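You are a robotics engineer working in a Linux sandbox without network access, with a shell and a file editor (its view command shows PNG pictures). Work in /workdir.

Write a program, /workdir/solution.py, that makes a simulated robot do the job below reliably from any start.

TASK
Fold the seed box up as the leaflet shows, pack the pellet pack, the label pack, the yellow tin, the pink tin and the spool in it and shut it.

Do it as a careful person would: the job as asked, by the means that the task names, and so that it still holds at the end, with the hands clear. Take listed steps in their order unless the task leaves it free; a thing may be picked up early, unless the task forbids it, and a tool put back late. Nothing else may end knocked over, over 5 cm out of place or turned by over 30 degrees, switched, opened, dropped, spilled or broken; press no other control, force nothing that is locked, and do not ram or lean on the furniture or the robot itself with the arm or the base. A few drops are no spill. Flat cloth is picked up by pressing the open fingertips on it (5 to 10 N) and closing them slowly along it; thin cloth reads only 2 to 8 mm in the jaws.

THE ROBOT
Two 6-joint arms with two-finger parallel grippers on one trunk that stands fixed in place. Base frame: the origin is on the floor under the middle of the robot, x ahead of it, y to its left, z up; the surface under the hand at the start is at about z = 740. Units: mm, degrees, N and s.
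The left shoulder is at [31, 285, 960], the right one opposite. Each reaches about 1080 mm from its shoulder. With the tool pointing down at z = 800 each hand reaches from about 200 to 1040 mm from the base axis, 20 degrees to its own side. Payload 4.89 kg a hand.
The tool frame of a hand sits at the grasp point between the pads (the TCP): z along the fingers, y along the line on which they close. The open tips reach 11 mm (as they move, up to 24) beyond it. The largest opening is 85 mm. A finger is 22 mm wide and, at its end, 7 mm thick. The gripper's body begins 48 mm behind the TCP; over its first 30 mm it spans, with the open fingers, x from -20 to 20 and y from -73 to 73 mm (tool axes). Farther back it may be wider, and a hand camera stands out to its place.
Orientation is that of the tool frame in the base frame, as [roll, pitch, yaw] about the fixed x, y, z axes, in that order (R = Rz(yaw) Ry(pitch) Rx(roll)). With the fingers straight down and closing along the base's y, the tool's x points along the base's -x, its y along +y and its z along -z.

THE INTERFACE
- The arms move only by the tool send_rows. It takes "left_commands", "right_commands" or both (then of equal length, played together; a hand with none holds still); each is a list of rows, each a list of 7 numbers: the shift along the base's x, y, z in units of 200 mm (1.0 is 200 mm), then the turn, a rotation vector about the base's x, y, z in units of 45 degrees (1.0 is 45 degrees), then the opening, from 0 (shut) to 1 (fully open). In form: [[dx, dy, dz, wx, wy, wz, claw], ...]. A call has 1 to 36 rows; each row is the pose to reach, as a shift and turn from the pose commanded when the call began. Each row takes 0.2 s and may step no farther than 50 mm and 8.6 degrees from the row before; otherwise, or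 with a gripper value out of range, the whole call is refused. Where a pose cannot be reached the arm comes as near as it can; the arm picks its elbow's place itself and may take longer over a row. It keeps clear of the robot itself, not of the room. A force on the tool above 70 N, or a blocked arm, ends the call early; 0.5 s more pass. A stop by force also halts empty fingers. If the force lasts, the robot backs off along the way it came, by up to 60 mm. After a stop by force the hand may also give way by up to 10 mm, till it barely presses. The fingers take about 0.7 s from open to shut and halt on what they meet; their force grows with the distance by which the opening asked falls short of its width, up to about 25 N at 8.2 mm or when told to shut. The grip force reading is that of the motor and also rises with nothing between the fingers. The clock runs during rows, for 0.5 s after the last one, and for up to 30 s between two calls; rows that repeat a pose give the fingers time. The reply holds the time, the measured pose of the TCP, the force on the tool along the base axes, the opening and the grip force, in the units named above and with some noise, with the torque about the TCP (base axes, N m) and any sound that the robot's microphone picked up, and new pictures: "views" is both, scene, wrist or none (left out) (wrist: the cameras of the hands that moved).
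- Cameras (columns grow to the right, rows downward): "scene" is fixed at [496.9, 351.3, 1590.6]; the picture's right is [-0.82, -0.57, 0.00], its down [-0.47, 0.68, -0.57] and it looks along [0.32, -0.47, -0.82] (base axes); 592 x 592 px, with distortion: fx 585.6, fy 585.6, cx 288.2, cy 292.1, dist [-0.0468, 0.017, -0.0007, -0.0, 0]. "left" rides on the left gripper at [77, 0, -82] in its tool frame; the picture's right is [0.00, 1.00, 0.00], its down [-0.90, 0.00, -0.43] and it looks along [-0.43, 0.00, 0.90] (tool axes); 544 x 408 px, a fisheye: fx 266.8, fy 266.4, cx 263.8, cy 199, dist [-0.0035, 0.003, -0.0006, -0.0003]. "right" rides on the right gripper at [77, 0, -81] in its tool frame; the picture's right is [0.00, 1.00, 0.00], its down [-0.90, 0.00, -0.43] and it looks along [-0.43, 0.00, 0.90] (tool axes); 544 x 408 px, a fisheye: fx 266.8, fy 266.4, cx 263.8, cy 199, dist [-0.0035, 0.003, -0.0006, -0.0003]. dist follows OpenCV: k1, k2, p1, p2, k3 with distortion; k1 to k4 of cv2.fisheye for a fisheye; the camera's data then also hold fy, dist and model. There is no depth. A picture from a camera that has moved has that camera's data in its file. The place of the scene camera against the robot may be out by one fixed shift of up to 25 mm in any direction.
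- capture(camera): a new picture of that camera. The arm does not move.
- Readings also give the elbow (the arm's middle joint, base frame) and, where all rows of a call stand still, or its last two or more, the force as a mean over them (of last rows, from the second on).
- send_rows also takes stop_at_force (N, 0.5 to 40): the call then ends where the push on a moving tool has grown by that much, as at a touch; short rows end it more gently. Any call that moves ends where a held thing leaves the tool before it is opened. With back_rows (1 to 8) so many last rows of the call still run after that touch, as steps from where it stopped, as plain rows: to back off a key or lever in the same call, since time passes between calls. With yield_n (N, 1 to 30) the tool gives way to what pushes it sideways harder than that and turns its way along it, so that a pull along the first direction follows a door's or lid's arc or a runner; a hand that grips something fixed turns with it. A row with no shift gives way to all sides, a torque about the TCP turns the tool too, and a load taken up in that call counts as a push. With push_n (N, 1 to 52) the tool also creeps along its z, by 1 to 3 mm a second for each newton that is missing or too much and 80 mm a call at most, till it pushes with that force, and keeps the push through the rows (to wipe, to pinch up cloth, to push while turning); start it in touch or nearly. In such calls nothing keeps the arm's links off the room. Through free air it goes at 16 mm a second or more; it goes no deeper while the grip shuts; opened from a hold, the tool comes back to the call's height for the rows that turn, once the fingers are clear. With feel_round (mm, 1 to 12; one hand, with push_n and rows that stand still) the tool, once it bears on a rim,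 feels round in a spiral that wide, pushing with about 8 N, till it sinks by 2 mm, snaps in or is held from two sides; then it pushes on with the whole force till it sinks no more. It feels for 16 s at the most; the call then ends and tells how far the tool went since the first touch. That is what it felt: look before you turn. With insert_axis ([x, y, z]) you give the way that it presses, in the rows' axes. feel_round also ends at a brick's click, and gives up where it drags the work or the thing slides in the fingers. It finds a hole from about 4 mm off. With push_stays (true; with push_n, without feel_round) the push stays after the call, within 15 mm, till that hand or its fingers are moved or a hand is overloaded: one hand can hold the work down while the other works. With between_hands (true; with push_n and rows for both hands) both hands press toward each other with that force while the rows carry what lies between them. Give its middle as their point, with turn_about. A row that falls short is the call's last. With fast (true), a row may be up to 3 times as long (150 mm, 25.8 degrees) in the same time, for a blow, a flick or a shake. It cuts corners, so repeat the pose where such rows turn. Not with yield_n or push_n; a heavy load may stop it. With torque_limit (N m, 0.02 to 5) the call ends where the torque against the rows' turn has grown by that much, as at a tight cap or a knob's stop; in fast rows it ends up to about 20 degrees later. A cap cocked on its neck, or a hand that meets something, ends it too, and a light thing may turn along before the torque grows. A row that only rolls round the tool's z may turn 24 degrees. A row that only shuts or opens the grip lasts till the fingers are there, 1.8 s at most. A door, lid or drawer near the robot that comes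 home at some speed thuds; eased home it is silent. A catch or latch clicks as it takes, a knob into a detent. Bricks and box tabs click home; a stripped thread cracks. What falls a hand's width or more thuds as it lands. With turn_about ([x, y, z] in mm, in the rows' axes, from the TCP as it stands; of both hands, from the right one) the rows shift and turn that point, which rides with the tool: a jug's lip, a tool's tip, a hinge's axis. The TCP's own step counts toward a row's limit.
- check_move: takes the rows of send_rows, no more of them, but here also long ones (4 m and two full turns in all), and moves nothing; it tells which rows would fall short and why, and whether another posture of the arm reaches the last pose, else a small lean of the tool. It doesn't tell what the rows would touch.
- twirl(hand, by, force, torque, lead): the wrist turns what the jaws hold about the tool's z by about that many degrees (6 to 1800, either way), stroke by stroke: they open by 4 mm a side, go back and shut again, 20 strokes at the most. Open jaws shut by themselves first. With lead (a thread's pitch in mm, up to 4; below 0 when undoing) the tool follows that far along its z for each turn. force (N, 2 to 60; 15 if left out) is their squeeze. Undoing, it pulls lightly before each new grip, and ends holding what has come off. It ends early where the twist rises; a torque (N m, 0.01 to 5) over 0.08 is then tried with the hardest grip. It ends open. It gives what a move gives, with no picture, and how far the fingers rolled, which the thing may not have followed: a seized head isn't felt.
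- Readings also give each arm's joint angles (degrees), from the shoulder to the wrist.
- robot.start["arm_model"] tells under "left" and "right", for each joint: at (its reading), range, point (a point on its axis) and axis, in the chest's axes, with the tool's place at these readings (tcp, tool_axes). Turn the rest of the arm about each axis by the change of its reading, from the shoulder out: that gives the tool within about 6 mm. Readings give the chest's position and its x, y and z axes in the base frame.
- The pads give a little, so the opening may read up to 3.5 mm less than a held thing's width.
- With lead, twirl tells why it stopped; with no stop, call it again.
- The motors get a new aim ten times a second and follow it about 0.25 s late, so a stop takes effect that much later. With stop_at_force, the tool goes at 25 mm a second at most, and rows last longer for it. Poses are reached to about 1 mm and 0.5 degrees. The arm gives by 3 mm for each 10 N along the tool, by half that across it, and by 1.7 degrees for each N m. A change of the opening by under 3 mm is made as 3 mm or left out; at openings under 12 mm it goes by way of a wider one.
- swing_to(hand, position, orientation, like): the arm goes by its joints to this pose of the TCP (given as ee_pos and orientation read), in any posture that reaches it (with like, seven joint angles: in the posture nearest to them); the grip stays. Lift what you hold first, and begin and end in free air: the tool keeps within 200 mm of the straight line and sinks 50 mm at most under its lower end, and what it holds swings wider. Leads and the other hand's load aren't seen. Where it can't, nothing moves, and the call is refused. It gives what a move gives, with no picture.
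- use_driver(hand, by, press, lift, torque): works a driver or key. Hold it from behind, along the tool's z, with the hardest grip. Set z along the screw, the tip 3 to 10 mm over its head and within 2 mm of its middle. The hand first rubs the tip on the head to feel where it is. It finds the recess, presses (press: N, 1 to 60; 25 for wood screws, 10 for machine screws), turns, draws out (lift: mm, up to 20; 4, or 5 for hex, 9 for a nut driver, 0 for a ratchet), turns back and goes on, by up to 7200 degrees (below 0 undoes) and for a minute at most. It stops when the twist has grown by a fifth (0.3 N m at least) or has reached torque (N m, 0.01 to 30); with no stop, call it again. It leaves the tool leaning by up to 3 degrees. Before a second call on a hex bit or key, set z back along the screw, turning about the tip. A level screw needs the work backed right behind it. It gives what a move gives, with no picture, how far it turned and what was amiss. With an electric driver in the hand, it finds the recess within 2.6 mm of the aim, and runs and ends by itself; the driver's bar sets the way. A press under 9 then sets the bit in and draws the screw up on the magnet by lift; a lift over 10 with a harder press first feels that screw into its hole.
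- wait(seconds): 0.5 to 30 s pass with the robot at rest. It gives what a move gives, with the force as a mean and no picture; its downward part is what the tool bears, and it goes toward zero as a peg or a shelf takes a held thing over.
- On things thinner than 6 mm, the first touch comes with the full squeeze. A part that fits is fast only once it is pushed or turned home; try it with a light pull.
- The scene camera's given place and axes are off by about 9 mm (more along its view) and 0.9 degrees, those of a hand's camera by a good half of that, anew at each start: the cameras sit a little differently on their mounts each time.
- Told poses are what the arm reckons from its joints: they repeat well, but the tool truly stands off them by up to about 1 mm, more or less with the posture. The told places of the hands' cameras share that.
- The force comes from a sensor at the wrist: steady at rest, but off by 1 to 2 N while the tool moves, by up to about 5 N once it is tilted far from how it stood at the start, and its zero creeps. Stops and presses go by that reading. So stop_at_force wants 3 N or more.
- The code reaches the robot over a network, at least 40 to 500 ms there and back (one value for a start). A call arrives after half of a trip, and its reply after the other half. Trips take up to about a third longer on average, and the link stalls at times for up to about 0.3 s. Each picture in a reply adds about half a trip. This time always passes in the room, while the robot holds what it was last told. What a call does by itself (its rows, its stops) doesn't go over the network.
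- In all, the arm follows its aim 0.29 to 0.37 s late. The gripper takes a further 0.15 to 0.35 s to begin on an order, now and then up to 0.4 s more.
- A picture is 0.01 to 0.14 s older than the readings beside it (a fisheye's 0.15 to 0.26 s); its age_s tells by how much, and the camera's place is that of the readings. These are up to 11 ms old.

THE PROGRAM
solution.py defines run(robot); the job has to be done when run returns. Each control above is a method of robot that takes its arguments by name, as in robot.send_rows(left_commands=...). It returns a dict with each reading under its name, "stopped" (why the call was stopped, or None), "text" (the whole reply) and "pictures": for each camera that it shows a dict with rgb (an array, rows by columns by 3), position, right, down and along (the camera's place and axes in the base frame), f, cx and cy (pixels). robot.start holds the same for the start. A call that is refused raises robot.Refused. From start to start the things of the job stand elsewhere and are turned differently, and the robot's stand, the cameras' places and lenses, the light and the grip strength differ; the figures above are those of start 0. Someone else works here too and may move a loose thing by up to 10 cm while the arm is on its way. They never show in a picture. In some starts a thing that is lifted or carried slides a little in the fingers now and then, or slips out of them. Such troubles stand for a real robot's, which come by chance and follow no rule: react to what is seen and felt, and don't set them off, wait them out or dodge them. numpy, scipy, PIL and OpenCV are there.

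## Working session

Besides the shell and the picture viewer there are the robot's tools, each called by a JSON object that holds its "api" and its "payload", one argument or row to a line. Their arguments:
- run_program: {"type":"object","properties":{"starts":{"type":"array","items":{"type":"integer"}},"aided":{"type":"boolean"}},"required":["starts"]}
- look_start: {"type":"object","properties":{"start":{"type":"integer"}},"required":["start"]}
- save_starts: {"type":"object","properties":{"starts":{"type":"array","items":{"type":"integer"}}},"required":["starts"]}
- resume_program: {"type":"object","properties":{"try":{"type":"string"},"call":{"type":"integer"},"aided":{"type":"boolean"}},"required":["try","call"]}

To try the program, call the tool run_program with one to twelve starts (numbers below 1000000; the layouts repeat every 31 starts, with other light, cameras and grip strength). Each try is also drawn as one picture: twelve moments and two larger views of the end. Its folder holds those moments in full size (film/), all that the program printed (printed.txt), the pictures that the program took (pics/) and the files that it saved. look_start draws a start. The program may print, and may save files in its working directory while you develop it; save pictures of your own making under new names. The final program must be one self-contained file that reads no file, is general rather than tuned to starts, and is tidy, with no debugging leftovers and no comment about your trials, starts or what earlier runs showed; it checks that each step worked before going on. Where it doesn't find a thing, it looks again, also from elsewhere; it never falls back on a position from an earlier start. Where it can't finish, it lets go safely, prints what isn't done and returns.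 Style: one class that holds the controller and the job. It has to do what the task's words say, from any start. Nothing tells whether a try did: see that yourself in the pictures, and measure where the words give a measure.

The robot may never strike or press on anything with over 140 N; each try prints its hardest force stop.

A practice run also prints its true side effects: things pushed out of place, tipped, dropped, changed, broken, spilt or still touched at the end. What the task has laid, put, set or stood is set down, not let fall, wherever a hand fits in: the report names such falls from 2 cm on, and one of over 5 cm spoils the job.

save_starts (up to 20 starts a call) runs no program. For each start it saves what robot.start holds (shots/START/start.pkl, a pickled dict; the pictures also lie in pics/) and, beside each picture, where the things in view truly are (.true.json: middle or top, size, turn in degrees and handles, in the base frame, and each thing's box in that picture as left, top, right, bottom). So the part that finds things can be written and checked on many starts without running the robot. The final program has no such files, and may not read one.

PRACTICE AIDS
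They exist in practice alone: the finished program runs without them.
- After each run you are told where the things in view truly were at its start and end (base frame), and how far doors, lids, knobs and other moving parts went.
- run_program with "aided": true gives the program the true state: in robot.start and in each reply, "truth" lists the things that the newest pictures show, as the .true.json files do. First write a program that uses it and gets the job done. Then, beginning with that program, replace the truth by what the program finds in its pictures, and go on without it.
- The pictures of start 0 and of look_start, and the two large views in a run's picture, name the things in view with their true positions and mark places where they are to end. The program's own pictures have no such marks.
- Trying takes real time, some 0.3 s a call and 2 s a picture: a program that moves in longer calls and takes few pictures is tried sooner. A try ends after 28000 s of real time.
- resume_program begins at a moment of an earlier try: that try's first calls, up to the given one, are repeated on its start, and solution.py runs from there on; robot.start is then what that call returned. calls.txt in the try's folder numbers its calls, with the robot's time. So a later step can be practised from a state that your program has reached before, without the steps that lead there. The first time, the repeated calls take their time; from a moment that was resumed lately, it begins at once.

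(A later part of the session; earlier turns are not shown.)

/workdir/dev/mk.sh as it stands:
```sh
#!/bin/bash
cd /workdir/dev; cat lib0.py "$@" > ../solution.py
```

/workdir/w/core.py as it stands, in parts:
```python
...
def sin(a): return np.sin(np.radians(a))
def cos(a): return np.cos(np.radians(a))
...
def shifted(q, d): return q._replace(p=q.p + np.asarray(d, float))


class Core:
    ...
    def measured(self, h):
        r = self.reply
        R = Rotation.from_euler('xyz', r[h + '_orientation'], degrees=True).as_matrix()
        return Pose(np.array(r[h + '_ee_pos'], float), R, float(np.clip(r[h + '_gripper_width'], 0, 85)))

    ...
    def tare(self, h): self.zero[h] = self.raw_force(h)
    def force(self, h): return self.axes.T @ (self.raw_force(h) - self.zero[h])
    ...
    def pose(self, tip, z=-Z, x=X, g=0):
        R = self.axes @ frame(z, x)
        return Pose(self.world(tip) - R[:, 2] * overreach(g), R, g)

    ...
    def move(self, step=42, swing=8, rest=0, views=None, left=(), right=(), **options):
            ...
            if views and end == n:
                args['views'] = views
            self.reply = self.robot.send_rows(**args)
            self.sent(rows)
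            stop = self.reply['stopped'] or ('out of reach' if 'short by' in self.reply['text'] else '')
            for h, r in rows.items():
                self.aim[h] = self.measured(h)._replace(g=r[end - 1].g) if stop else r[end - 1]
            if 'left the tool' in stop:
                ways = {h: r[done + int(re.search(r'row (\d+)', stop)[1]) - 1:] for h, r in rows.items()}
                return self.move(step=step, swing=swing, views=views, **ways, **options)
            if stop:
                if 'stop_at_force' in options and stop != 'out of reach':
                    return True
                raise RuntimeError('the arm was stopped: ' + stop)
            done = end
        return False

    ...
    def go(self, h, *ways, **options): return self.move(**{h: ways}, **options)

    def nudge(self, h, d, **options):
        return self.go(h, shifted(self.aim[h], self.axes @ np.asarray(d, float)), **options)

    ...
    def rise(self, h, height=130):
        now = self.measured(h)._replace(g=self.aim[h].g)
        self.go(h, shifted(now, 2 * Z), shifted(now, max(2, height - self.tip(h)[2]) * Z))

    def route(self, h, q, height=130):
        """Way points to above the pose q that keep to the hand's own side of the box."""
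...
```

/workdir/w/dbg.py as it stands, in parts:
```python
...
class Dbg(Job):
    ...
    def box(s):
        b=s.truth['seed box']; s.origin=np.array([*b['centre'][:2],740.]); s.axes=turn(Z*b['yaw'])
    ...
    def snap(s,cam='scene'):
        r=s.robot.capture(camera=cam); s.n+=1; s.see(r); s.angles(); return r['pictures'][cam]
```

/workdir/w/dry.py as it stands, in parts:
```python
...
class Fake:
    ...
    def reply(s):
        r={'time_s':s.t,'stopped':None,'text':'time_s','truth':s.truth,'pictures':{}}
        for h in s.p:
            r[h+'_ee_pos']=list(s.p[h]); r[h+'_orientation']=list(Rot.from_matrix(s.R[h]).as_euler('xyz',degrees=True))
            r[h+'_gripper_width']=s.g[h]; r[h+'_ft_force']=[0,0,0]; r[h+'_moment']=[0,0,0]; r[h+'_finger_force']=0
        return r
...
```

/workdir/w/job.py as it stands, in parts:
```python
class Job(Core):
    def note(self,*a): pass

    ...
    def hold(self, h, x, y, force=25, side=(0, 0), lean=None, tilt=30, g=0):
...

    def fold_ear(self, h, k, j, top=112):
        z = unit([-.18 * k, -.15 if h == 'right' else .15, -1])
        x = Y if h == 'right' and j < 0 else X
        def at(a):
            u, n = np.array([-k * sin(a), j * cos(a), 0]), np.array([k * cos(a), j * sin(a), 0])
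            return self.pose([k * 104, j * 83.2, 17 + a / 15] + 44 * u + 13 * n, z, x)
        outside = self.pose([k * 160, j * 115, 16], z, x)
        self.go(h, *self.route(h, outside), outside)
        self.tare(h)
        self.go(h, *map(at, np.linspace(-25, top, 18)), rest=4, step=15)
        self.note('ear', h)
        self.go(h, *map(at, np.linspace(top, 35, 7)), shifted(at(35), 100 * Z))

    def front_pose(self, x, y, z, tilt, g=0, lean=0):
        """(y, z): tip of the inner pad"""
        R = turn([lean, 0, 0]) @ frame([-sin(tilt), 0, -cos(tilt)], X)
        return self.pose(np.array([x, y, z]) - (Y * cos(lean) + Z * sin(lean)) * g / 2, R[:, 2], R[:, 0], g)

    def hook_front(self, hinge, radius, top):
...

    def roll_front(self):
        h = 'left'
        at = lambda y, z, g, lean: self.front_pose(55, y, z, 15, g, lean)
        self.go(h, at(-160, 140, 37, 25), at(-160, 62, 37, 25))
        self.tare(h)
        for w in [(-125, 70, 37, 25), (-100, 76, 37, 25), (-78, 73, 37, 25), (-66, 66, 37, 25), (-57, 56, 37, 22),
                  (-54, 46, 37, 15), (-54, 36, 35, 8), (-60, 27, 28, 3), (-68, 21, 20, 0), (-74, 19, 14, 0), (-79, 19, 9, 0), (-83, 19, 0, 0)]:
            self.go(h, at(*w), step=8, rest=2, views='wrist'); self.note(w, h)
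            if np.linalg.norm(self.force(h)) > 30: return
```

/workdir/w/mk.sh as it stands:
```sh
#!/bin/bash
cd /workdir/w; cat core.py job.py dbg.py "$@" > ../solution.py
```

{"api": "resume_program", "payload": {
  "try": "027_start9",
  "call": 69,
  "aided": true
}}

```text
start 9: the program ran to its end; ended at 267 s after 30 calls; force stops 0; side effects: seed box is still touched; seed box front is still touched; seed box inner is still touched; picture: runs/028_start9/film.png
truly, at the start (base frame, mm): seed box middle [752.0, -245.0, 741.0], turned 173.0 degrees; pellet pack middle [655.0, 28.0, 752.0], turned -159.0 degrees; seed box inside top [752.0, -247.0, 743.0], turned 173.0 degrees; label pack middle [860.0, 242.0, 750.0], turned 96.0 degrees; yellow tin middle [898.0, 75.0, 751.0], turned -42.0 degrees; pink tin middle [952.0, -24.0, 751.0], turned 1.0 degrees; spool middle [638.0, 169.0, 753.0], turned 156.0 degrees; seed box right back ear middle [612.0, -340.0, 741.0], turned to 0.0 degrees (shut 90.0, open 0.0); seed box right side middle [626.0, -229.0, 741.0], turned to 0.0 degrees (shut 90.0, open 0.0); seed box right lid wing middle [608.0, -451.0, 741.0], turned to 0.0 degrees (shut 90.0, open 0.0); seed box back wall middle [738.0, -356.0, 741.0], turned to -0.0 degrees (shut 90.0, open 0.0); seed box right front ear middle [640.0, -117.0, 741.0], turned to -0.0 degrees (shut 90.0, open 0.0); seed box lid middle [724.0, -462.0, 741.0], turned to 0.0 degrees (shut 90.0, open 0.0); seed box front wall middle [766.0, -134.0, 741.0], turned to -0.0 degrees (shut 90.0, open 0.0); seed box lid flap middle [712.0, -564.0, 741.0], turned to 0.0 degrees (shut 90.0, open 0.0); seed box wall top middle [770.0, -105.0, 741.0],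 turned to -0.0 degrees (shut 90.0, open 0.0)
truly, at the end (base frame, mm): seed box middle [679.0, -282.0, 741.0], turned 175.0 degrees; pellet pack middle [655.0, 28.0, 752.0], turned -159.0 degrees; seed box inside top [678.0, -284.0, 743.0], turned 175.0 degrees; label pack middle [860.0, 242.0, 750.0], turned 96.0 degrees; yellow tin middle [898.0, 75.0, 751.0], turned -42.0 degrees; pink tin middle [952.0, -24.0, 751.0], turned 1.0 degrees; spool middle [638.0, 169.0, 753.0], turned 156.0 degrees; seed box right front ear middle [611.0, -203.0, 766.0], turned to 109.0 degrees (shut 90.0, open 0.0); seed box wall top middle [685.0, -201.0, 793.0], turned to 83.9 degrees (shut 90.0, open 0.0); seed box inner wall middle [683.0, -228.0, 788.0], turned to 17.7 degrees (shut 90.0, open 0.0); seed box front wall middle [685.0, -197.0, 767.0], turned to 91.2 degrees (shut 90.0, open 0.0); seed box back wall middle [670.0, -394.0, 742.0], turned to 0.1 degrees (shut 90.0, open 0.0); seed box right back ear middle [595.0, -374.0, 766.0], turned to 60.0 degrees (shut 90.0, open 0.0); seed box right side middle [578.0, -274.0, 767.0], turned to 91.6 degrees (shut 90.0, open 0.0); seed box left back ear middle [747.0, -386.0, 766.0], turned to 58.5 degrees (shut 90.0, open 0.0); seed box left side middle [779.0, -290.0, 767.0], turned to 91.6 degrees (shut 90.0, open 0.0)
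truly, parts that move: seed box right back ear turns from 90 (shut) to 0 (open) degrees: 0 at the start, -11.5 to 114.4 on the way, 60 at the end; seed box right side turns from 90 (shut) to 0 (open) degrees: 0 at the start, 0 to 91.6 on the way, 91.6 at the end; seed box right lid wing turns from 90 (shut) to 0 (open) degrees: 0 at the start, 0 to 0.1 on the way, 0.1 at the end; seed box back wall turns from 90 (shut) to 0 (open) degrees: -0 at the start, -0.1 to 0.2 on the way, 0.1 at the end; seed box right front ear turns from 90 (shut) to 0 (open) degrees: -0 at the start, -11.5 to 118.7 on the way, 109 at the end; seed box lid turns from 90 (shut) to 0 (open) degrees: 0 at the start, 0 to 0 on the way, 0 at the end; seed box front wall turns from 90 (shut) to 0 (open) degrees: -0 at the start, -0 to 92.8 on the way, 91.2 at the end; seed box lid flap turns from 90 (shut) to 0 (open) degrees: 0 at the start, 0 to 0 on the way, 0 at the end
| L [  93.1 -172.4  -18.1] e[ 0.2 -0.  -0. ] F[ 0.2 -0.1 -0.3] g0.0
     IW=9 LBE=59 LFE=64 LS=85 RBE=60 RFE=59 RS=84 WT=107 ('box', [673.0, -280.0, 742.0], 178.0, 0)
#77 hooked t=223 | L [  81.2 -133.6   35.7] e[-0.7 -1.7  0.7] F[ 1.5 -4.1 -0.2] g0.0
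     IW=1 LBE=59 LFE=64 LS=85 RBE=60 RFE=59 RS=84 WT=56 ('box', [673.0, -280.0, 742.0], 178.0, 0)
#79 >>  stopped in row 2 (right hand): the held thing left the tool;
#83 hold t=235 | R [ 9.9 30.2  8. ] e[-1.6  0.9 11.6] F[ 1.3 -0.8 27.6] g62.4
#85 under t=239 | L [  93.5 -122.3  -18.2] e[ 0.6  0.1 -0.1] F[ 1.5 -1.1 -0.5] g0.0
     FW=93 IW=1 LBE=58 LS=74 RBE=60 RFE=107 RS=72 WT=47 ('box', [678.0, -283.0, 741.0], 175.0, 0)
#86 hooked t=245 | L [  81.7 -100.1   38.5] e[-0.1 -1.1  0.2] F[ 2.1 -5.9 -2.7] g0.0
     FW=46 IW=1 LBE=58 LFE=73 LS=74 RBE=60 RFE=71 RS=72 ('box', [678.0, -283.0, 741.0], 175.0, 0)
     FW=47 IW=1 LBE=58 LS=74 RBE=60 RFE=71 RS=72 WT=53 ('box', [678.0, -283.0, 741.0], 175.0, 0)
#89 (-125, 70, 37, 25) t=253 | L [  54.8 -141.3   62.7] e[-0.   0.5  0.5] F[ 0.3 -0.4  0.1] g36.7
     FW=61 IW=1 LBE=58 LS=74 RBE=60 RFE=78 RS=71 WT=61 ('box', [678.0, -283.0, 741.0], 175.0, 0)
#90 (-100, 76, 37, 25) t=255 | L [  54.8 -116.4   68.2] e[0.  0.4 0. ] F[ 0.2 -0.8  0.2] g36.7
     FW=76 IW=1 LBE=58 LS=74 RBE=60 RFE=91 RS=72 WT=66 ('box', [678.0, -283.0, 741.0], 175.0, 0)
#91 (-78, 73, 37, 25) t=257 | L [ 54.5 -95.2  65.7] e[-0.3 -0.4  0.5] F[-0.9 -1.7  1.2] g36.7
     FW=85 IW=3 LBE=58 LS=76 RBE=60 RFE=106 RS=74 WT=67 ('box', [678.0, -283.0, 741.0], 175.0, 0)
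#92 (-66, 66, 37, 25) t=259 | L [ 54.7 -82.8  61.3] e[-0.1 -0.   3. ] F[ 0.4 -1.8  3.9] g37.2
     FW=92 IW=5 LBE=58 LS=84 RBE=60 RFE=118 RS=83 WT=74 ('box', [678.0, -282.0, 741.0], 175.0, 0)
#93 (-57, 56, 37, 22) t=260 | L [ 54.5 -73.1  54.1] e[-0.3  0.9  4.9] F[ 1.3 -1.7  6.6] g37.2
     FW=92 IW=10 LBE=58 LS=85 RBE=60 RFE=119 RS=84 WT=74 ('box', [678.0, -282.0, 741.0], 175.0, 0)
#94 (-54, 46, 37, 15) t=262 | L [ 54.2 -69.4  54.1] e[-0.7  2.  12.4] F[ 2.4  0.1 20.2] g39.6
     FW=91 IW=12 LBE=58 LS=92 RBE=60 RFE=110 RS=92 WT=87 ('box', [678.0, -282.0, 741.0], 175.0, 0)
#95 (-54, 36, 35, 8) t=264 | L [ 54.3 -69.3  48.5] e[-0.6  1.7 14.6] F[ 4.  -2.6 24.5] g37.2
     FW=91 IW=17 LBE=58 LS=92 RBE=60 RFE=109 RS=92 WT=84 ('box', [678.0, -282.0, 741.0], 175.0, 0)
#96 (-60, 27, 28, 3) t=266 | L [ 54.7 -71.5  49.7] e[ 0.1  1.6 23.1] F[ 6.2 -4.8 37.6] g30.0
     FW=91 IW=17 LBE=58 LS=92 RBE=60 RFE=109 RS=92 WT=84 ('box', [679.0, -282.0, 741.0], 175.0, 0)
```

```bash
cd /workdir/w; python - <<'E'
s=open('job.py').read()
i=s.index('    def fold_ear'); j=s.index('    def front_pose')
s=s[:i]+'''    def ear_pose(self, h, k, j, a):
        along, out = np.array([-k * sin(a), j * cos(a), 0]), np.array([k * cos(a), j * sin(a), 0])
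        x = Y if h == 'right' and j < 0 else X
        half = 11 * abs(out @ x) + 7 * np.sqrt(1 - (out @ x) ** 2)
        return self.pose([k * 103, j * 83.2, 13] + 44 * along + (half + 1.5) * out, -Z - .25 * out, x)

    def fold_ear(self, h, k, j, top=150, first=-35):
        at = lambda a: self.ear_pose(h, k, j, a)
        self.go(h, *self.route(h, at(first)), at(first))
        self.tare(h)
        self.go(h, *map(at, np.linspace(first, top, int((top - first) / 8))), rest=4, step=15, views='wrist')
        self.note('ear', h)
        self.go(h, *map(at, np.linspace(top, 55, 8)), shifted(at(55), 110 * Z), views='wrist')

'''+s[j:]
open('job.py','w').write(s)
E
cat > t.py <<'E'
def run(robot):
    s=Dbg(robot)
    s.go('right',shifted(s.aim['right'],[0,-100,0]))
    s.rise('left',20); s.snap('left'); s.box()
    s.hold('left',40,-45)
    s.fold_ear('right',1,1,150)
    s.fold_ear('right',-1,1,160)
    s.fold_ear('right',-1,-1,145); s.snap('left')
    s.rise('left'); s.go('left',shifted(s.aim['left'],[-50,150,0]))
    s.go('right',shifted(s.aim['right'],[0,-100,0]))
    s.hold('right',-20,20,force=25)
    s.fold_ear('left',1,-1,145); s.snap('right'); s.box()
E
./mk.sh t.py; python dry.py 132.5
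```

```text
!!  GAP(-25, 16, 27, 35) fold_ear:231 < run:326
!!  GAP(-25, 3, 27, 35) fold_ear:233 < run:326
dry done 21 calls 75 s
```

```bash
cd /workdir/w; python - <<'E'
s=open('job.py').read()
s=s.replace("(half + 1.5) * out, -Z - .25 * out, x)","(half + 1.5) * out, [-.2 * out[0], -.1 if h == 'right' else .1, -1], x)")
open('job.py','w').write(s)
E
./mk.sh t.py; python dry.py 132.5
```

```text
!!  GAP(6, 15, 9, 20) fold_ear:231 < run:326
!!  GAP(6, 4, 9, 20) fold_ear:233 < run:326
dry done 21 calls 74 s
```

{"api": "resume_program", "payload": {
  "try": "026_start9",
  "call": 51,
  "aided": true
}}

```text
start 9: the program ran to its end; ended at 216 s after 28 calls; force stops 0; side effects: seed box is still touched; picture: runs/029_start9/film.png
truly, at the start (base frame, mm): seed box middle [752.0, -245.0, 741.0], turned 173.0 degrees; pellet pack middle [655.0, 28.0, 752.0], turned -159.0 degrees; seed box inside top [752.0, -247.0, 743.0], turned 173.0 degrees; label pack middle [860.0, 242.0, 750.0], turned 96.0 degrees; yellow tin middle [898.0, 75.0, 751.0], turned -42.0 degrees; pink tin middle [952.0, -24.0, 751.0], turned 1.0 degrees; spool middle [638.0, 169.0, 753.0], turned 156.0 degrees; seed box right back ear middle [612.0, -340.0, 741.0], turned to 0.0 degrees (shut 90.0, open 0.0); seed box right side middle [626.0, -229.0, 741.0], turned to 0.0 degrees (shut 90.0, open 0.0); seed box right lid wing middle [608.0, -451.0, 741.0], turned to 0.0 degrees (shut 90.0, open 0.0); seed box back wall middle [738.0, -356.0, 741.0], turned to -0.0 degrees (shut 90.0, open 0.0); seed box right front ear middle [640.0, -117.0, 741.0], turned to -0.0 degrees (shut 90.0, open 0.0); seed box lid middle [724.0, -462.0, 741.0], turned to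 0.0 degrees (shut 90.0, open 0.0); seed box front wall middle [766.0, -134.0, 741.0], turned to -0.0 degrees (shut 90.0, open 0.0); seed box lid flap middle [712.0, -564.0, 741.0], turned to 0.0 degrees (shut 90.0, open 0.0); seed box wall top middle [770.0, -105.0, 741.0], turned to -0.0 degrees (shut 90.0, open 0.0)
truly, at the end (base frame, mm): seed box middle [666.0, -280.0, 741.0], turned 179.0 degrees; pellet pack middle [655.0, 28.0, 752.0], turned -159.0 degrees; seed box inside top [666.0, -281.0, 743.0], turned 179.0 degrees; label pack middle [860.0, 242.0, 750.0], turned 96.0 degrees; yellow tin middle [898.0, 75.0, 751.0], turned -42.0 degrees; pink tin middle [952.0, -24.0, 751.0], turned 1.0 degrees; spool middle [638.0, 169.0, 753.0], turned 156.0 degrees; seed box left back ear middle [742.0, -367.0, 771.0], turned to 84.2 degrees (shut 90.0, open 0.0); seed box back wall middle [665.0, -392.0, 741.0], turned to 0.0 degrees (shut 90.0, open 0.0); seed box left side middle [771.0, -281.0, 767.0], turned to 81.0 degrees (shut 90.0, open 0.0); seed box right back ear middle [588.0, -367.0, 771.0], turned to 79.4 degrees (shut 90.0, open 0.0); seed box right front ear middle [590.0, -189.0, 771.0], turned to 76.0 degrees (shut 90.0, open 0.0); seed box right side middle [561.0, -279.0, 767.0], turned to 82.3 degrees (shut 90.0, open 0.0); seed box left front ear middle [744.0, -191.0, 771.0], turned to 78.5 degrees (shut 90.0, open 0.0); seed box front wall middle [667.0, -167.0, 741.0], turned to -0.0 degrees (shut 90.0, open 0.0); seed box wall top middle [667.0, -139.0, 742.0], turned to 0.1 degrees (shut 90.0, open 0.0)
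truly, parts that move: seed box right back ear turns from 90 (shut) to 0 (open) degrees: 0 at the start, -11.5 to 147.8 on the way, 79.4 at the end; seed box right side turns from 90 (shut) to 0 (open) degrees: 0 at the start, 0 to 85.6 on the way, 82.3 at the end; seed box right lid wing turns from 90 (shut) to 0 (open) degrees: 0 at the start, 0 to 0.1 on the way, 0.1 at the end; seed box back wall turns from 90 (shut) to 0 (open) degrees: -0 at the start, -0 to -0 on the way, 0 at the end; seed box right front ear turns from 90 (shut) to 0 (open) degrees: -0 at the start, -11.5 to 141.6 on the way, 76 at the end; seed box lid turns from 90 (shut) to 0 (open) degrees: 0 at the start, 0 to 0 on the way, 0 at the end; seed box front wall turns from 90 (shut) to 0 (open) degrees: -0 at the start, -0 to -0 on the way, -0 at the end; seed box lid flap turns from 90 (shut) to 0 (open) degrees: 0 at the start, 0 to 0 on the way, 0 at the end
state loaded
     LFE=-9 LS=85 RBE=-12 RFE=-12 RS=86 ('box', [666.0, -280.0, 742.0], 179.0, 0)
#56 hold t=143 | L [ 39.7 -45.2   7.9] e[-1.8  1.  13.6] F[ 0.4 -0.9 24.3] g0.0
     LFE=-9 LS=85 RBE=148 RFE=-12 RS=83 ('box', [666.0, -280.0, 741.0], 179.0, 0)
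#58 ear t=152 | R [68.3 53.4 13.3] e[-0.1  1.1  0.3] F[-1.5  1.   1.1] g0.0
     LFE=-9 LS=85 RBE=79 RFE=-12 RS=83 ('box', [666.0, -280.0, 741.0], 179.0, 0)
     LBE=156 LS=80 RBE=79 RFE=-12 RS=83 ('box', [666.0, -280.0, 741.0], 179.0, 0)
#61 ear t=164 | R [-74.4  47.2  13.5] e[0.3 0.5 0.5] F[ 1.3  0.6 -1.8] g0.0
     LBE=84 LFE=-9 LS=80 RBE=79 RFE=-12 RS=83 ('box', [666.0, -280.0, 741.0], 179.0, 0)
     LBE=84 LFE=146 LS=82 RBE=79 RFE=-12 RS=83 ('box', [666.0, -280.0, 741.0], 179.0, 0)
#64 ear t=179 | R [-66.5 -55.1  13.4] e[ 0.2 -0.1  0.4] F[ 0.8 -1.5 -1.2] g0.0
     LFE=78 LS=81 RBE=79 RFE=-12 RS=83 ('box', [666.0, -280.0, 741.0], 179.0, 0)
     LFE=78 LS=81 RBE=79 RFE=-12 RS=83 ('box', [666.0, -280.0, 741.0], 179.0, 0)
#73 hold t=200 | R [-19.6  19.6   7.8] e[-2.   0.5 10.3] F[ 1.3 -0.7 26.9] g0.0
     LBE=84 LS=81 RBE=79 RFE=142 RS=83 ('box', [666.0, -280.0, 741.0], 179.0, 0)
#75 ear t=211 | L [ 66.2 -56.1  13.3] e[ 0.3 -0.7  0.3] F[-0.1 -1.4  0.5] g0.0
     LBE=84 LFE=78 LS=81 RBE=79 RFE=76 RS=82 ('box', [666.0, -280.0, 741.0], 179.0, 0)
     LBE=84 LFE=78 LS=81 RBE=79 RFE=76 RS=82 ('box', [666.0, -280.0, 741.0], 179.0, 0)
```

```bash
cd /workdir/w; python - <<'E'
s=open('job.py').read()
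s=s.replace('''    def front_pose(''','''    def erect_side(self, h, k):
        at = lambda x: self.pose([k * x, -60, 36], [0, -.1 if h == 'right' else .1, -1], Y if h == 'right' else X)
        half = 7 if h == 'right' else 11
        self.go(h, *self.route(h, at(135), 90), at(135))
        self.go(h, at(99 + half), step=8, rest=2, views='wrist'); self.note('erect', h)
        self.go(h, at(135), shifted(at(135), 90 * Z), views='wrist')

    def front_pose(''')
i=s.index('    def roll_front')
s=s[:i]+'''    def crease_top(self):
        h = 'left'
        def at(a):
            u, n = np.array([0, sin(a), cos(a)]), np.array([0, -cos(a), sin(a)])
            p = np.array([0, -86.6, 52.6]) + 42 * u + 1.5 * n
            return self.front_pose(40, p[1] - 7, p[2], 10, 0, 25)
        low = self.front_pose(40, -175, 62, 10, 0, 25)
        self.go(h, *self.route(h, low), low)
        self.tare(h)
        for w in [(-145, 78), (-115, 90)]:
            self.go(h, self.front_pose(40, *w, 10, 0, 25), step=10, rest=1, views='wrist'); self.note(w, h)
        for a in (0, 20, 40, 60, 75, 90):
            self.go(h, at(a), step=8, rest=2, views='wrist'); self.note(a, h)
            if np.linalg.norm(self.force(h)) > 20: break
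        self.go(h, *map(at, (70, 45)), self.front_pose(40, -115, 95, 10, 0, 25), self.front_pose(40, -165, 95, 10, 0, 25), step=12, views='wrist')

'''+s[i:]
s=s.replace("> 30: return","> 22: return")
open('job.py','w').write(s)
E
cat > t.py <<'E'
def run(robot):
    s=Dbg(robot); s.quiet=True
    s.go('right',shifted(s.aim['right'],[0,-100,0]))
    s.rise('left',20); s.snap('left'); s.box()
    s.hold('left',40,-45)
    s.fold_ear('right',1,1,170)
    s.fold_ear('right',-1,1,170)
    s.fold_ear('right',-1,-1,162); s.erect_side('right',-1); s.snap('left')
    s.rise('left'); s.go('left',shifted(s.aim['left'],[-50,150,0]))
    s.go('right',shifted(s.aim['right'],[0,-100,0]))
    s.hold('right',-10,30,force=25,lean=Y,g=50)
    s.fold_ear('left',1,-1,165); s.erect_side('left',1); s.snap('right'); s.box(); s.quiet=False
    s.hook_front(-86.6,38,85); s.box()
    s.crease_top()
    s.roll_front(); s.snap('right')
E
./mk.sh t.py; python dry.py 132.5
```

```text
!!  GAP(6, 15, 9, 20) fold_ear:231 < run:349
!!  GAP(7, 4, 9, 20) fold_ear:233 < run:349
dry done 54 calls 142 s
```

{"api": "resume_program", "payload": {
  "try": "026_start9",
  "call": 51,
  "aided": true
}}

```text
start 9: the program ran to its end; ended at 292 s after 63 calls; force stops 0; side effects: seed box is still touched; seed box front is still touched; seed box inner is still touched; picture: runs/030_start9/film.png
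truly, at the start (base frame, mm): seed box middle [752.0, -245.0, 741.0], turned 173.0 degrees; pellet pack middle [655.0, 28.0, 752.0], turned -159.0 degrees; seed box inside top [752.0, -247.0, 743.0], turned 173.0 degrees; label pack middle [860.0, 242.0, 750.0], turned 96.0 degrees; yellow tin middle [898.0, 75.0, 751.0], turned -42.0 degrees; pink tin middle [952.0, -24.0, 751.0], turned 1.0 degrees; spool middle [638.0, 169.0, 753.0], turned 156.0 degrees; seed box right back ear middle [612.0, -340.0, 741.0], turned to 0.0 degrees (shut 90.0, open 0.0); seed box right side middle [626.0, -229.0, 741.0], turned to 0.0 degrees (shut 90.0, open 0.0); seed box right lid wing middle [608.0, -451.0, 741.0], turned to 0.0 degrees (shut 90.0, open 0.0); seed box back wall middle [738.0, -356.0, 741.0], turned to -0.0 degrees (shut 90.0, open 0.0); seed box right front ear middle [640.0, -117.0, 741.0], turned to -0.0 degrees (shut 90.0, open 0.0); seed box lid middle [724.0, -462.0, 741.0], turned to 0.0 degrees (shut 90.0, open 0.0); seed box front wall middle [766.0, -134.0, 741.0], turned to -0.0 degrees (shut 90.0, open 0.0); seed box lid flap middle [712.0, -564.0, 741.0], turned to 0.0 degrees (shut 90.0, open 0.0); seed box wall top middle [770.0, -105.0, 741.0], turned to -0.0 degrees (shut 90.0, open 0.0)
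truly, at the end (base frame, mm): seed box middle [669.0, -281.0, 741.0], turned 177.0 degrees; pellet pack middle [655.0, 28.0, 752.0], turned -159.0 degrees; seed box inside top [669.0, -282.0, 743.0], turned 177.0 degrees; label pack middle [860.0, 242.0, 750.0], turned 96.0 degrees; yellow tin middle [898.0, 75.0, 751.0], turned -42.0 degrees; pink tin middle [952.0, -24.0, 751.0], turned 1.0 degrees; spool middle [638.0, 169.0, 753.0], turned 156.0 degrees; seed box wall top middle [673.0, -197.0, 792.0], turned to 92.5 degrees (shut 90.0, open 0.0); seed box inner wall middle [673.0, -208.0, 769.0], turned to 68.8 degrees (shut 90.0, open 0.0); seed box front wall middle [673.0, -194.0, 767.0], turned to 88.8 degrees (shut 90.0, open 0.0); seed box left back ear middle [737.0, -368.0, 767.0], turned to 90.1 degrees (shut 90.0, open 0.0); seed box back wall middle [663.0, -393.0, 741.0], turned to 0.0 degrees (shut 90.0, open 0.0); seed box right side middle [567.0, -275.0, 767.0], turned to 90.0 degrees (shut 90.0, open 0.0); seed box right back ear middle [591.0, -359.0, 767.0], turned to 90.6 degrees (shut 90.0, open 0.0); seed box left side middle [770.0, -286.0, 767.0], turned to 90.0 degrees (shut 90.0, open 0.0); seed box lid middle [657.0, -500.0, 741.0], turned to -0.0 degrees (shut 90.0, open 0.0)
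truly, parts that move: seed box right back ear turns from 90 (shut) to 0 (open) degrees: 0 at the start, -11.5 to 168 on the way, 90.6 at the end; seed box right side turns from 90 (shut) to 0 (open) degrees: 0 at the start, 0 to 92 on the way, 90 at the end; seed box right lid wing turns from 90 (shut) to 0 (open) degrees: 0 at the start, 0 to 0.1 on the way, 0.1 at the end; seed box back wall turns from 90 (shut) to 0 (open) degrees: -0 at the start, -0 to -0 on the way, 0 at the end; seed box right front ear turns from 90 (shut) to 0 (open) degrees: -0 at the start, -11.5 to 160.2 on the way, 89.5 at the end; seed box lid turns from 90 (shut) to 0 (open) degrees: 0 at the start, 0 to 0 on the way, -0 at the end; seed box front wall turns from 90 (shut) to 0 (open) degrees: -0 at the start, -0 to 90.9 on the way, 88.8 at the end; seed box lid flap turns from 90 (shut) to 0 (open) degrees: 0 at the start, 0 to 0 on the way, 0 at the end
 WT=40 ('box', [669.0, -282.0, 741.0], 177.0, 0)
#99 (-100, 76, 37, 25) t=270 | L [  55.2 -116.4   68. ] e[ 0.2  0.3 -0.2] F[-0.3 -1.5  0.1] g36.7
     FW=86 IW=2 LBE=90 LS=85 RBE=91 RFE=89 RS=86 WT=47 ('box', [669.0, -282.0, 741.0], 177.0, 0)
#100 (-78, 73, 37, 25) t=272 | L [ 55.4 -94.2  65. ] e[ 0.3  0.5 -0.2] F[-0.6 -1.6  0.6] g36.7
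     FW=91 IW=5 LBE=90 LS=86 RBE=91 RFE=94 RS=86 WT=59 ('box', [669.0, -282.0, 741.0], 177.0, 0)
#101 (-66, 66, 37, 25) t=274 | L [ 55.  -82.3  59. ] e[-0.1  0.4  0.7] F[ 0.1 -2.7  2.6] g37.2
     FW=91 IW=9 LBE=90 LS=87 RBE=91 RFE=96 RS=87 WT=75 ('box', [669.0, -282.0, 741.0], 177.0, 0)
#102 (-57, 56, 37, 22) t=275 | L [ 54.3 -73.2  52. ] e[-0.6  0.9  2.7] F[-1.8 -2.1  6.3] g38.4
     FW=91 IW=12 LBE=90 LS=89 RBE=91 RFE=96 RS=89 WT=87 ('box', [669.0, -282.0, 741.0], 177.0, 0)
#103 (-54, 46, 37, 15) t=278 | L [ 53.9 -71.2  47. ] e[-1.   0.7  5.5] F[-2.2 -2.2 10.2] g38.9
     FW=91 IW=20 LBE=90 LS=91 RBE=91 RFE=93 RS=91 WT=99 ('box', [669.0, -282.0, 741.0], 177.0, 0)
#104 (-54, 36, 35, 8) t=280 | L [ 53.7 -71.   40.6] e[-1.3  0.4  6.6] F[-1.2 -3.9 13.2] g38.4
#105 >>  stopped in row 3 (left hand): the held thing left the tool; 
     FW=88 IW=41 LBE=90 LS=90 RBE=91 RFE=90 RS=90 WT=96 ('box', [669.0, -281.0, 741.0], 177.0, 0)
     FW=88 IW=46 LBE=90 LS=90 RBE=91 RFE=90 RS=90 WT=97 ('box', [669.0, -281.0, 741.0], 177.0, 0)
#106 (-60, 27, 28, 3) t=284 | L [ 54.4 -75.   29.5] e[-0.6 -1.2  3.2] F[ 2.5 -1.6  5.6] g28.1
     FW=89 IW=62 LBE=90 LS=90 RBE=91 RFE=90 RS=90 WT=97 ('box', [669.0, -281.0, 741.0], 177.0, 0)
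#107 (-68, 21, 20, 0) t=286 | L [ 53.8 -78.9  26.5] e[-1.1 -1.   5.4] F[ 0.9 -1.8  9.6] g19.9
     FW=89 IW=65 LBE=90 LS=90 RBE=91 RFE=90 RS=90 WT=95 ('box', [669.0, -281.0, 741.0], 177.0, 0)
#108 (-74, 19, 14, 0) t=288 | L [ 53.7 -79.1  26. ] e[-1.3  1.6  7. ] F[ 0.6  3.6 11.9] g19.7
#109 >>  stopped in row 3 (right hand): the held thing left the tool;
     FW=89 IW=68 LBE=90 LS=90 RBE=91 RFE=90 RS=90 WT=93 ('box', [669.0, -281.0, 741.0], 177.0, 0)
     FW=89 IW=68 LBE=90 LS=90 RBE=91 RFE=90 RS=90 WT=93 ('box', [669.0, -281.0, 741.0], 177.0, 0)
#110 (-79, 19, 9, 0) t=291 | L [ 54.1 -80.5  26. ] e[-0.9  2.6  7. ] F[ 0.4  4.  11.8] g19.2
     FW=89 IW=69 LBE=90 LS=90 RBE=91 RFE=90 RS=90 WT=93 ('box', [669.0, -281.0, 741.0], 177.0, 0)
#111 (-83, 19, 0, 0) t=292 | L [ 54.  -80.5  26. ] e[-1.   2.1  6.9] F[ 1.2  2.  12. ] g19.2
     FW=89 IW=69 LBE=90 LFE=90 LS=90 RBE=91 RS=90 WT=92 ('box', [669.0, -281.0, 741.0], 177.0, 0)
```

```bash
cd /workdir; cut -c1-170 runs/030_start9/printed.txt | sed 's/LBE=9. //; s/RBE=9. //' | head -42; tail -12 runs/030_start9/calls.txt; ls runs/030_start9/pics | grep png | tail -4; python -c "
from PIL import Image
import glob
fs=sorted(glob.glob('runs/030_start9/pics/*.png'))[-2:]
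im=Image.new('RGB',(1088,408))
for i,f in enumerate(fs): im.paste(Image.open(f),((i%2)*544,(i//2)*408))
im.save('/tmp/v.png')"
```

```text
state loaded
     LFE=-9 LS=85 RBE=-12 RFE=-12 RS=86 ('box', [666.0, -280.0, 742.0], 179.0, 0)
     LFE=-9 LS=85 RBE=168 RFE=-12 RS=80 ('box', [666.0, -280.0, 741.0], 179.0, 0)
     LFE=-9 LS=85 RFE=-12 RS=80 ('box', [666.0, -280.0, 741.0], 179.0, 0)
     LBE=167 LS=80 RFE=-12 RS=80 ('box', [666.0, -280.0, 741.0], 179.0, 0)
     LS=80 RFE=-12 RS=80 ('box', [666.0, -280.0, 741.0], 179.0, 0)
     LFE=162 LS=79 RFE=-12 RS=80 ('box', [666.0, -280.0, 741.0], 179.0, 0)
     LFE=88 LS=79 RFE=-12 RS=80 ('box', [666.0, -280.0, 741.0], 179.0, 0)
     LFE=88 LS=92 RFE=-12 RS=80 ('box', [663.0, -280.0, 742.0], 179.0, 0)
     LFE=88 LS=85 RFE=-12 RS=80 ('box', [663.0, -280.0, 741.0], 179.0, 0)
     LFE=88 LS=85 RFE=-12 RS=80 ('box', [663.0, -280.0, 741.0], 179.0, 0)
     LFE=88 LS=85 RFE=160 RS=81 ('box', [663.0, -280.0, 741.0], 179.0, 0)
     LFE=88 LS=85 RFE=86 RS=81 ('box', [663.0, -280.0, 741.0], 179.0, 0)
     LFE=87 LS=85 RFE=86 RS=92 ('box', [666.0, -280.0, 741.0], 179.0, 0)
     LFE=87 LS=85 RFE=86 RS=86 ('box', [666.0, -280.0, 741.0], 179.0, 0)
     LFE=87 LS=85 RFE=86 RS=86 ('box', [666.0, -280.0, 741.0], 179.0, 0)
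#84 under t=233 | L [  93.4 -121.8  -19. ] e[ 0.4  0.5 -0.7] F[2.2 0.  0. ] g0.0
     FW=91 LS=85 RFE=93 RS=86 WT=2 ('box', [669.0, -282.0, 741.0], 177.0, 0)
#85 hooked t=239 | L [  82.2 -100.6   37.1] e[ 0.1 -1.6 -1.1] F[ 3.4 -7.2 -1.9] g0.0
     FW=48 IW=0 LFE=88 LS=85 RFE=86 RS=86 ('box', [669.0, -282.0, 741.0], 177.0, 0)
     FW=60 IW=1 LS=85 RFE=86 RS=86 WT=1 ('box', [669.0, -282.0, 741.0], 177.0, 0)
#88 (-145, 78) t=248 | L [  39.7 -144.7   77.3] e[-0.2  0.3 -0.7] F[ 0.4 -0.7 -0.6] g0.0
     FW=77 IW=2 LS=85 RFE=88 RS=85 WT=3 ('box', [669.0, -282.0, 741.0], 177.0, 0)
#89 (-115, 90) t=250 | L [  39.8 -115.    89.7] e[-0.1 -0.  -0.3] F[ 0.  -0.9  0. ] g0.0
     FW=87 IW=3 LS=85 RFE=89 RS=85 WT=4 ('box', [669.0, -282.0, 741.0], 177.0, 0)
#90 0 t=252 | L [ 39.6 -94.8  93.9] e[-0.3  0.3 -0.7] F[ 0.1 -1.4 -0.6] g0.0
     FW=90 IW=7 LS=85 RFE=90 RS=85 WT=9 ('box', [669.0, -282.0, 741.0], 177.0, 0)
#91 20 t=253 | L [ 40.  -80.9  92.4] e[ 0.  -0.2 -0.2] F[-1.  -2.6  0.1] g0.0
     FW=91 IW=13 LS=85 RFE=97 RS=85 WT=20 ('box', [669.0, -282.0, 741.0], 177.0, 0)
#92 40 t=255 | L [ 40.  -68.6  87.3] e[ 0.1 -0.9  1.6] F[ 0.  -3.4  3.5] g0.0
     FW=91 IW=13 LS=85 RFE=97 RS=85 WT=42 ('box', [669.0, -282.0, 741.0], 177.0, 0)
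#93 60 t=257 | L [ 39.8 -57.3  76.8] e[-0.1  0.6  1.9] F[ 0.7 -1.5  4.5] g0.0
     FW=91 IW=13 LS=85 RFE=95 RS=85 WT=59 ('box', [669.0, -282.0, 741.0], 177.0, 0)
#94 75 t=258 | L [ 39.8 -52.4  67.9] e[-0.2  1.   2.9] F[-0.5  0.4  6.1] g0.0
     FW=90 IW=13 LS=87 RFE=97 RS=87 WT=78 ('box', [669.0, -282.0, 741.0], 177.0, 0)
#95 90 t=260 | L [ 39.7 -50.2  57.3] e[-0.2  1.3  3.1] F[-0.3  1.1  5.5] g0.0
     FW=52 IW=2 LS=85 RFE=86 RS=86 WT=39 ('box', [669.0, -282.0, 741.0], 177.0, 0)
     FW=54 IW=2 LS=85 RFE=86 RS=86 WT=39 ('box', [669.0, -282.0, 741.0], 177.0, 0)
#98 (-125, 70, 37, 25) t=268 | L [  54.8 -141.2   61.3] e[-0.2  0.5 -0.9] F[ 0.2 -0.8 -0. ] g36.7
     FW=72 IW=2 LS=85 RFE=87 RS=86 WT=40 ('box', [669.0, -282.0, 741.0], 177.0, 0)
#99 (-100, 76, 37, 25) t=270 | L [  55.2 -116.4   68. ] e[ 0.2  0.3 -0.2] F[-0.3 -1.5  0.1] g36.7
     FW=86 IW=2 LS=85 RFE=89 RS=86 WT=47 ('box', [669.0, -282.0, 741.0], 177.0, 0)
103 273.7 s send_rows
104 275.4 s send_rows
105 277.8 s send_rows
106 279.9 s send_rows
107 283.0 s send_rows
108 284.1 s send_rows
109 286.2 s send_rows
110 287.8 s send_rows
111 289.5 s send_rows
112 290.6 s send_rows
113 292.1 s send_rows
114 292.3 s capture
147_left.png
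148_left.png
150_left.png
151_right.png
```

View /tmp/v.png

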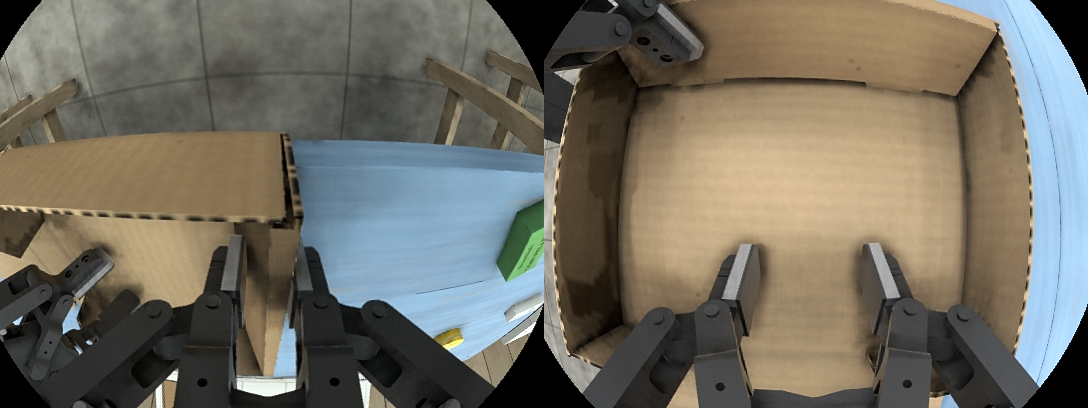

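```bash
cd /workdir/w; cat > t.py <<'E'
def run(robot):
    s=Dbg(robot); s.quiet=False
    h='left'
    print(s.reply['text'])
    for d in [(0,0,4),(0,0,4),(0,0,3),(0,0,3),(0,-2,0),(0,-2,0)]:
        s.nudge(h,d,rest=2,views='wrist'); s.note(d); print(s.reply['left_finger_force'])
        if s.measured(h).g<11: break
    print(s.reply['text'])
    s.go(h,s.aim[h]._replace(g=40),rest=3,views='wrist'); s.snap('right')
E
./mk.sh t.py
```

```text
(no output)
```

{"api": "resume_program", "payload": {
  "try": "030_start9",
  "call": 114,
  "aided": true
}}

```text
start 9: the program ran to its end; ended at 304 s after 8 calls; force stops 0; side effects: seed box is still touched; seed box inner is still touched; picture: runs/031_start9/film.png
truly, at the start (base frame, mm): seed box middle [752.0, -245.0, 741.0], turned 173.0 degrees; pellet pack middle [655.0, 28.0, 752.0], turned -159.0 degrees; seed box inside top [752.0, -247.0, 743.0], turned 173.0 degrees; label pack middle [860.0, 242.0, 750.0], turned 96.0 degrees; yellow tin middle [898.0, 75.0, 751.0], turned -42.0 degrees; pink tin middle [952.0, -24.0, 751.0], turned 1.0 degrees; spool middle [638.0, 169.0, 753.0], turned 156.0 degrees; seed box right back ear middle [612.0, -340.0, 741.0], turned to 0.0 degrees (shut 90.0, open 0.0); seed box right side middle [626.0, -229.0, 741.0], turned to 0.0 degrees (shut 90.0, open 0.0); seed box right lid wing middle [608.0, -451.0, 741.0], turned to 0.0 degrees (shut 90.0, open 0.0); seed box back wall middle [738.0, -356.0, 741.0], turned to -0.0 degrees (shut 90.0, open 0.0); seed box right front ear middle [640.0, -117.0, 741.0], turned to -0.0 degrees (shut 90.0, open 0.0); seed box lid middle [724.0, -462.0, 741.0], turned to 0.0 degrees (shut 90.0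, open 0.0); seed box front wall middle [766.0, -134.0, 741.0], turned to -0.0 degrees (shut 90.0, open 0.0); seed box lid flap middle [712.0, -564.0, 741.0], turned to 0.0 degrees (shut 90.0, open 0.0); seed box wall top middle [770.0, -105.0, 741.0], turned to -0.0 degrees (shut 90.0, open 0.0)
truly, at the end (base frame, mm): seed box middle [668.0, -277.0, 741.0], turned 176.0 degrees; pellet pack middle [655.0, 28.0, 752.0], turned -159.0 degrees; seed box inside top [668.0, -278.0, 743.0], turned 176.0 degrees; label pack middle [860.0, 242.0, 750.0], turned 96.0 degrees; yellow tin middle [898.0, 75.0, 751.0], turned -42.0 degrees; pink tin middle [952.0, -24.0, 751.0], turned 1.0 degrees; spool middle [638.0, 169.0, 753.0], turned 156.0 degrees; seed box right front ear middle [601.0, -189.0, 767.0], turned to 89.3 degrees (shut 90.0, open 0.0); seed box wall top middle [673.0, -190.0, 793.0], turned to 77.5 degrees (shut 90.0, open 0.0); seed box inner wall middle [672.0, -211.0, 777.0], turned to 59.9 degrees (shut 90.0, open 0.0); seed box front wall middle [673.0, -188.0, 767.0], turned to 86.1 degrees (shut 90.0, open 0.0); seed box left back ear middle [736.0, -364.0, 767.0], turned to 90.1 degrees (shut 90.0, open 0.0); seed box back wall middle [661.0, -389.0, 742.0], turned to 0.0 degrees (shut 90.0, open 0.0); seed box right side middle [566.0, -270.0, 767.0], turned to 89.3 degrees (shut 90.0, open 0.0); seed box right back ear middle [589.0, -355.0, 767.0], turned to 90.5 degrees (shut 90.0, open 0.0); seed box left side middle [769.0, -283.0, 767.0], turned to 89.3 degrees (shut 90.0, open 0.0)
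truly, parts that move: seed box right back ear turns from 90 (shut) to 0 (open) degrees: 0 at the start, -11.5 to 168 on the way, 90.5 at the end; seed box right side turns from 90 (shut) to 0 (open) degrees: 0 at the start, 0 to 92 on the way, 89.3 at the end; seed box right lid wing turns from 90 (shut) to 0 (open) degrees: 0 at the start, 0 to 0.1 on the way, 0.1 at the end; seed box back wall turns from 90 (shut) to 0 (open) degrees: -0 at the start, -0 to 2 on the way, 0 at the end; seed box right front ear turns from 90 (shut) to 0 (open) degrees: -0 at the start, -11.5 to 160.2 on the way, 89.3 at the end; seed box lid turns from 90 (shut) to 0 (open) degrees: 0 at the start, 0 to 0 on the way, -0 at the end; seed box front wall turns from 90 (shut) to 0 (open) degrees: -0 at the start, -0 to 90.9 on the way, 86.1 at the end; seed box lid flap turns from 90 (shut) to 0 (open) degrees: 0 at the start, 0 to 0 on the way, 0 at the end
)
#112 (0, 0, 4) t=294 | L [ 54.  -80.7  26.3] e[-1.1  1.9  3.2] F[-0.2  2.8  5.3] g19.2 | R [-11.2  28.9   9. ] e[-3.9  2.1 10.4] F[-0.3  0.5  2.7] g49.2
25.6
     FW=89 IW=71 LBE=90 LFE=90 LS=90 RBE=91 RS=90 WT=91 ('box', [668.0, -279.0, 742.0], 177.0, 0)
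#113 (0, 0, 4) t=295 | L [ 54.4 -81.7  27.3] e[-0.7  1.2  0.2] F[-0.9  3.   0.3] g18.7 | R [-10.9  28.6   9. ] e[-3.5  1.8 10.4] F[ 0.9 -1.2  3.9] g49.2
25.0
     BW=1 FW=89 IW=75 LBE=90 LFE=90 LS=90 RBE=91 RS=90 WT=88 ('box', [668.0, -279.0, 743.0], 177.0, 1)
#114 (0, 0, 3) t=297 | L [ 54.7 -81.9  29.4] e[-0.4  1.1 -0.7] F[-1.4  2.4  0.1] g18.0 | R [-10.8  28.5   9.4] e[-3.5  1.7 10.8] F[ 1.3 -1.5  5.1] g49.2
23.3
     BW=2 FW=89 IW=79 LBE=90 LFE=90 LS=90 RBE=91 RS=90 WT=86 ('box', [668.0, -279.0, 744.0], 177.0, 2)
#115 (0, 0, 3) t=298 | L [ 54.6 -81.9  31.4] e[-0.5  1.2 -1.7] F[-1.5  3.  -1.4] g17.5 | R [-10.9  28.4  10. ] e[-3.6  1.6 11.3] F[ 1.8 -1.8  6.3] g49.7
21.4
     BW=2 FW=89 IW=81 LBE=90 LFE=90 LS=90 RBE=91 RS=90 WT=84 ('box', [667.0, -278.0, 744.0], 177.0, 2)
#116 (0, -2, 0) t=300 | L [ 55.2 -83.5  31.7] e[ 0.1  1.5 -1.4] F[-2.   4.6 -1.6] g17.3 | R [-10.8  28.2  10.1] e[-3.5  1.4 11.4] F[ 2.3 -2.6  6.6] g49.7
19.4
     BW=2 FW=89 IW=82 LBE=90 LFE=90 LS=90 RBE=91 RS=90 WT=83 ('box', [668.0, -277.0, 745.0], 176.0, 2)
#117 (0, -2, 0) t=301 | L [ 54.4 -85.   32.2] e[-0.7  2.  -0.9] F[-1.2  5.  -1.8] g16.8 | R [-10.9  28.2  10.1] e[-3.6  1.4 11.4] F[ 1.8 -2.8  6.6] g49.7
18.9
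time_s: 301.3
left_ee_pos: [613.0, -193.9, 795.4]
left_orientation: [-179.9, 14.9, 177.0]
left_ft_force: [2.1, -5.5, -1.8]
left_mean force: [2.18, -5.66, -2.01]
left_moment: [-0.17, 0.12, -0.02]
left_gripper_width: 16.8
left_finger_force: 18.9
left_joint angles: [41.3, 53.2, 0.0, 68.5, 133.5, 99.0, 37.4]
left_elbow: [311.1, 189.7, 1215.1]
right_ee_pos: [678.0, -321.2, 768.3]
right_orientation: [179.1, -30.0, 89.3]
right_ft_force: [-1.4, 1.9, 5.8]
right_mean force: [-1.52, 1.9, 5.86]
right_moment: [0.25, 0.1, -0.15]
right_gripper_width: 49.7
right_finger_force: 1.0
right_joint angles: [-14.7, 37.2, 0.0, 104.6, 134.8, 60.8, 74.4]
right_elbow: [310.0, -478.0, 1298.0]
left joints allow a turn about the tool's z of: [210.0, -130.0]
chest position: [0.2, 0.1, 960.1]
chest axes: [[1.0, 0.0, 0.0001], [0.0, 1.0, 0.0], [-0.0001, 0.0, 1.0]]
     FW=86 IW=60 LBE=90 LS=89 RBE=90 RFE=89 RS=89 WT=78 ('box', [668.0, -277.0, 741.0], 176.0, 0)
     FW=86 IW=60 LBE=90 LS=89 RBE=90 RFE=89 RS=89 WT=78 ('box', [668.0, -277.0, 741.0], 176.0, 0)
```

```bash
cd /workdir/w; python - <<'E'
s=open('job.py').read()
i=s.index('    def crease_top')
s=s[:i]+'''    def roll_front(self):
        h = 'left'
        at = lambda y, z, lean, g=52: self.front_pose(52, y, z, 10, g, lean)
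        self.go(h, *self.route(h, at(-180, 62, 25)), at(-180, 62, 25))
        self.tare(h)
        self.go(h, at(-145, 78, 25), at(-115, 90, 25), at(-95, 92, 25), step=10)
        for w in [(-81, 91, 25), (-68, 84, 25), (-55, 73, 25), (-47, 63, 22), (-43, 52, 17), (-43, 42, 12), (-46, 31, 6), (-51, 22, 0),
                  (-58, 14, 0), (-64, 10, 0), (-65, 8, 0, 26)]:
            self.go(h, at(*w), step=5, rest=2, views='wrist'); self.note(w)
            if np.linalg.norm(self.force(h)) > 22: return
        self.rise('right', 20)
        self.go(h, at(-80, 8, 0, 0), rest=5, step=2, views='wrist'); self.note('shut')
        print(self.reply['text'])
'''
open('job.py','w').write(s)
s=open('core.py').read()
s=s.replace("""                ways = {h: r[done""","""                self.note('stop')
                ways = {h: r[done""")
open('core.py','w').write(s)
E
cat > t.py <<'E'
def run(robot):
    s=Dbg(robot); s.quiet=False; s.snap('right'); s.box()
    s.roll_front(); s.snap('right')
    s.go('left',s.aim['left']._replace(g=40),rest=3,views='wrist'); s.snap('right')
E
./mk.sh t.py; sed -n 84,92p ../runs/030_start9/calls.txt; python dry.py 243.0
```

```text
84 227.4 s capture
85 230.8 s send_rows
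86 232.8 s send_rows
87 239.3 s send_rows
88 242.7 s send_rows
89 246.1 s send_rows
90 247.9 s send_rows
91 249.8 s send_rows
92 251.7 s send_rows
time_s
dry done 16 calls 30 s
```

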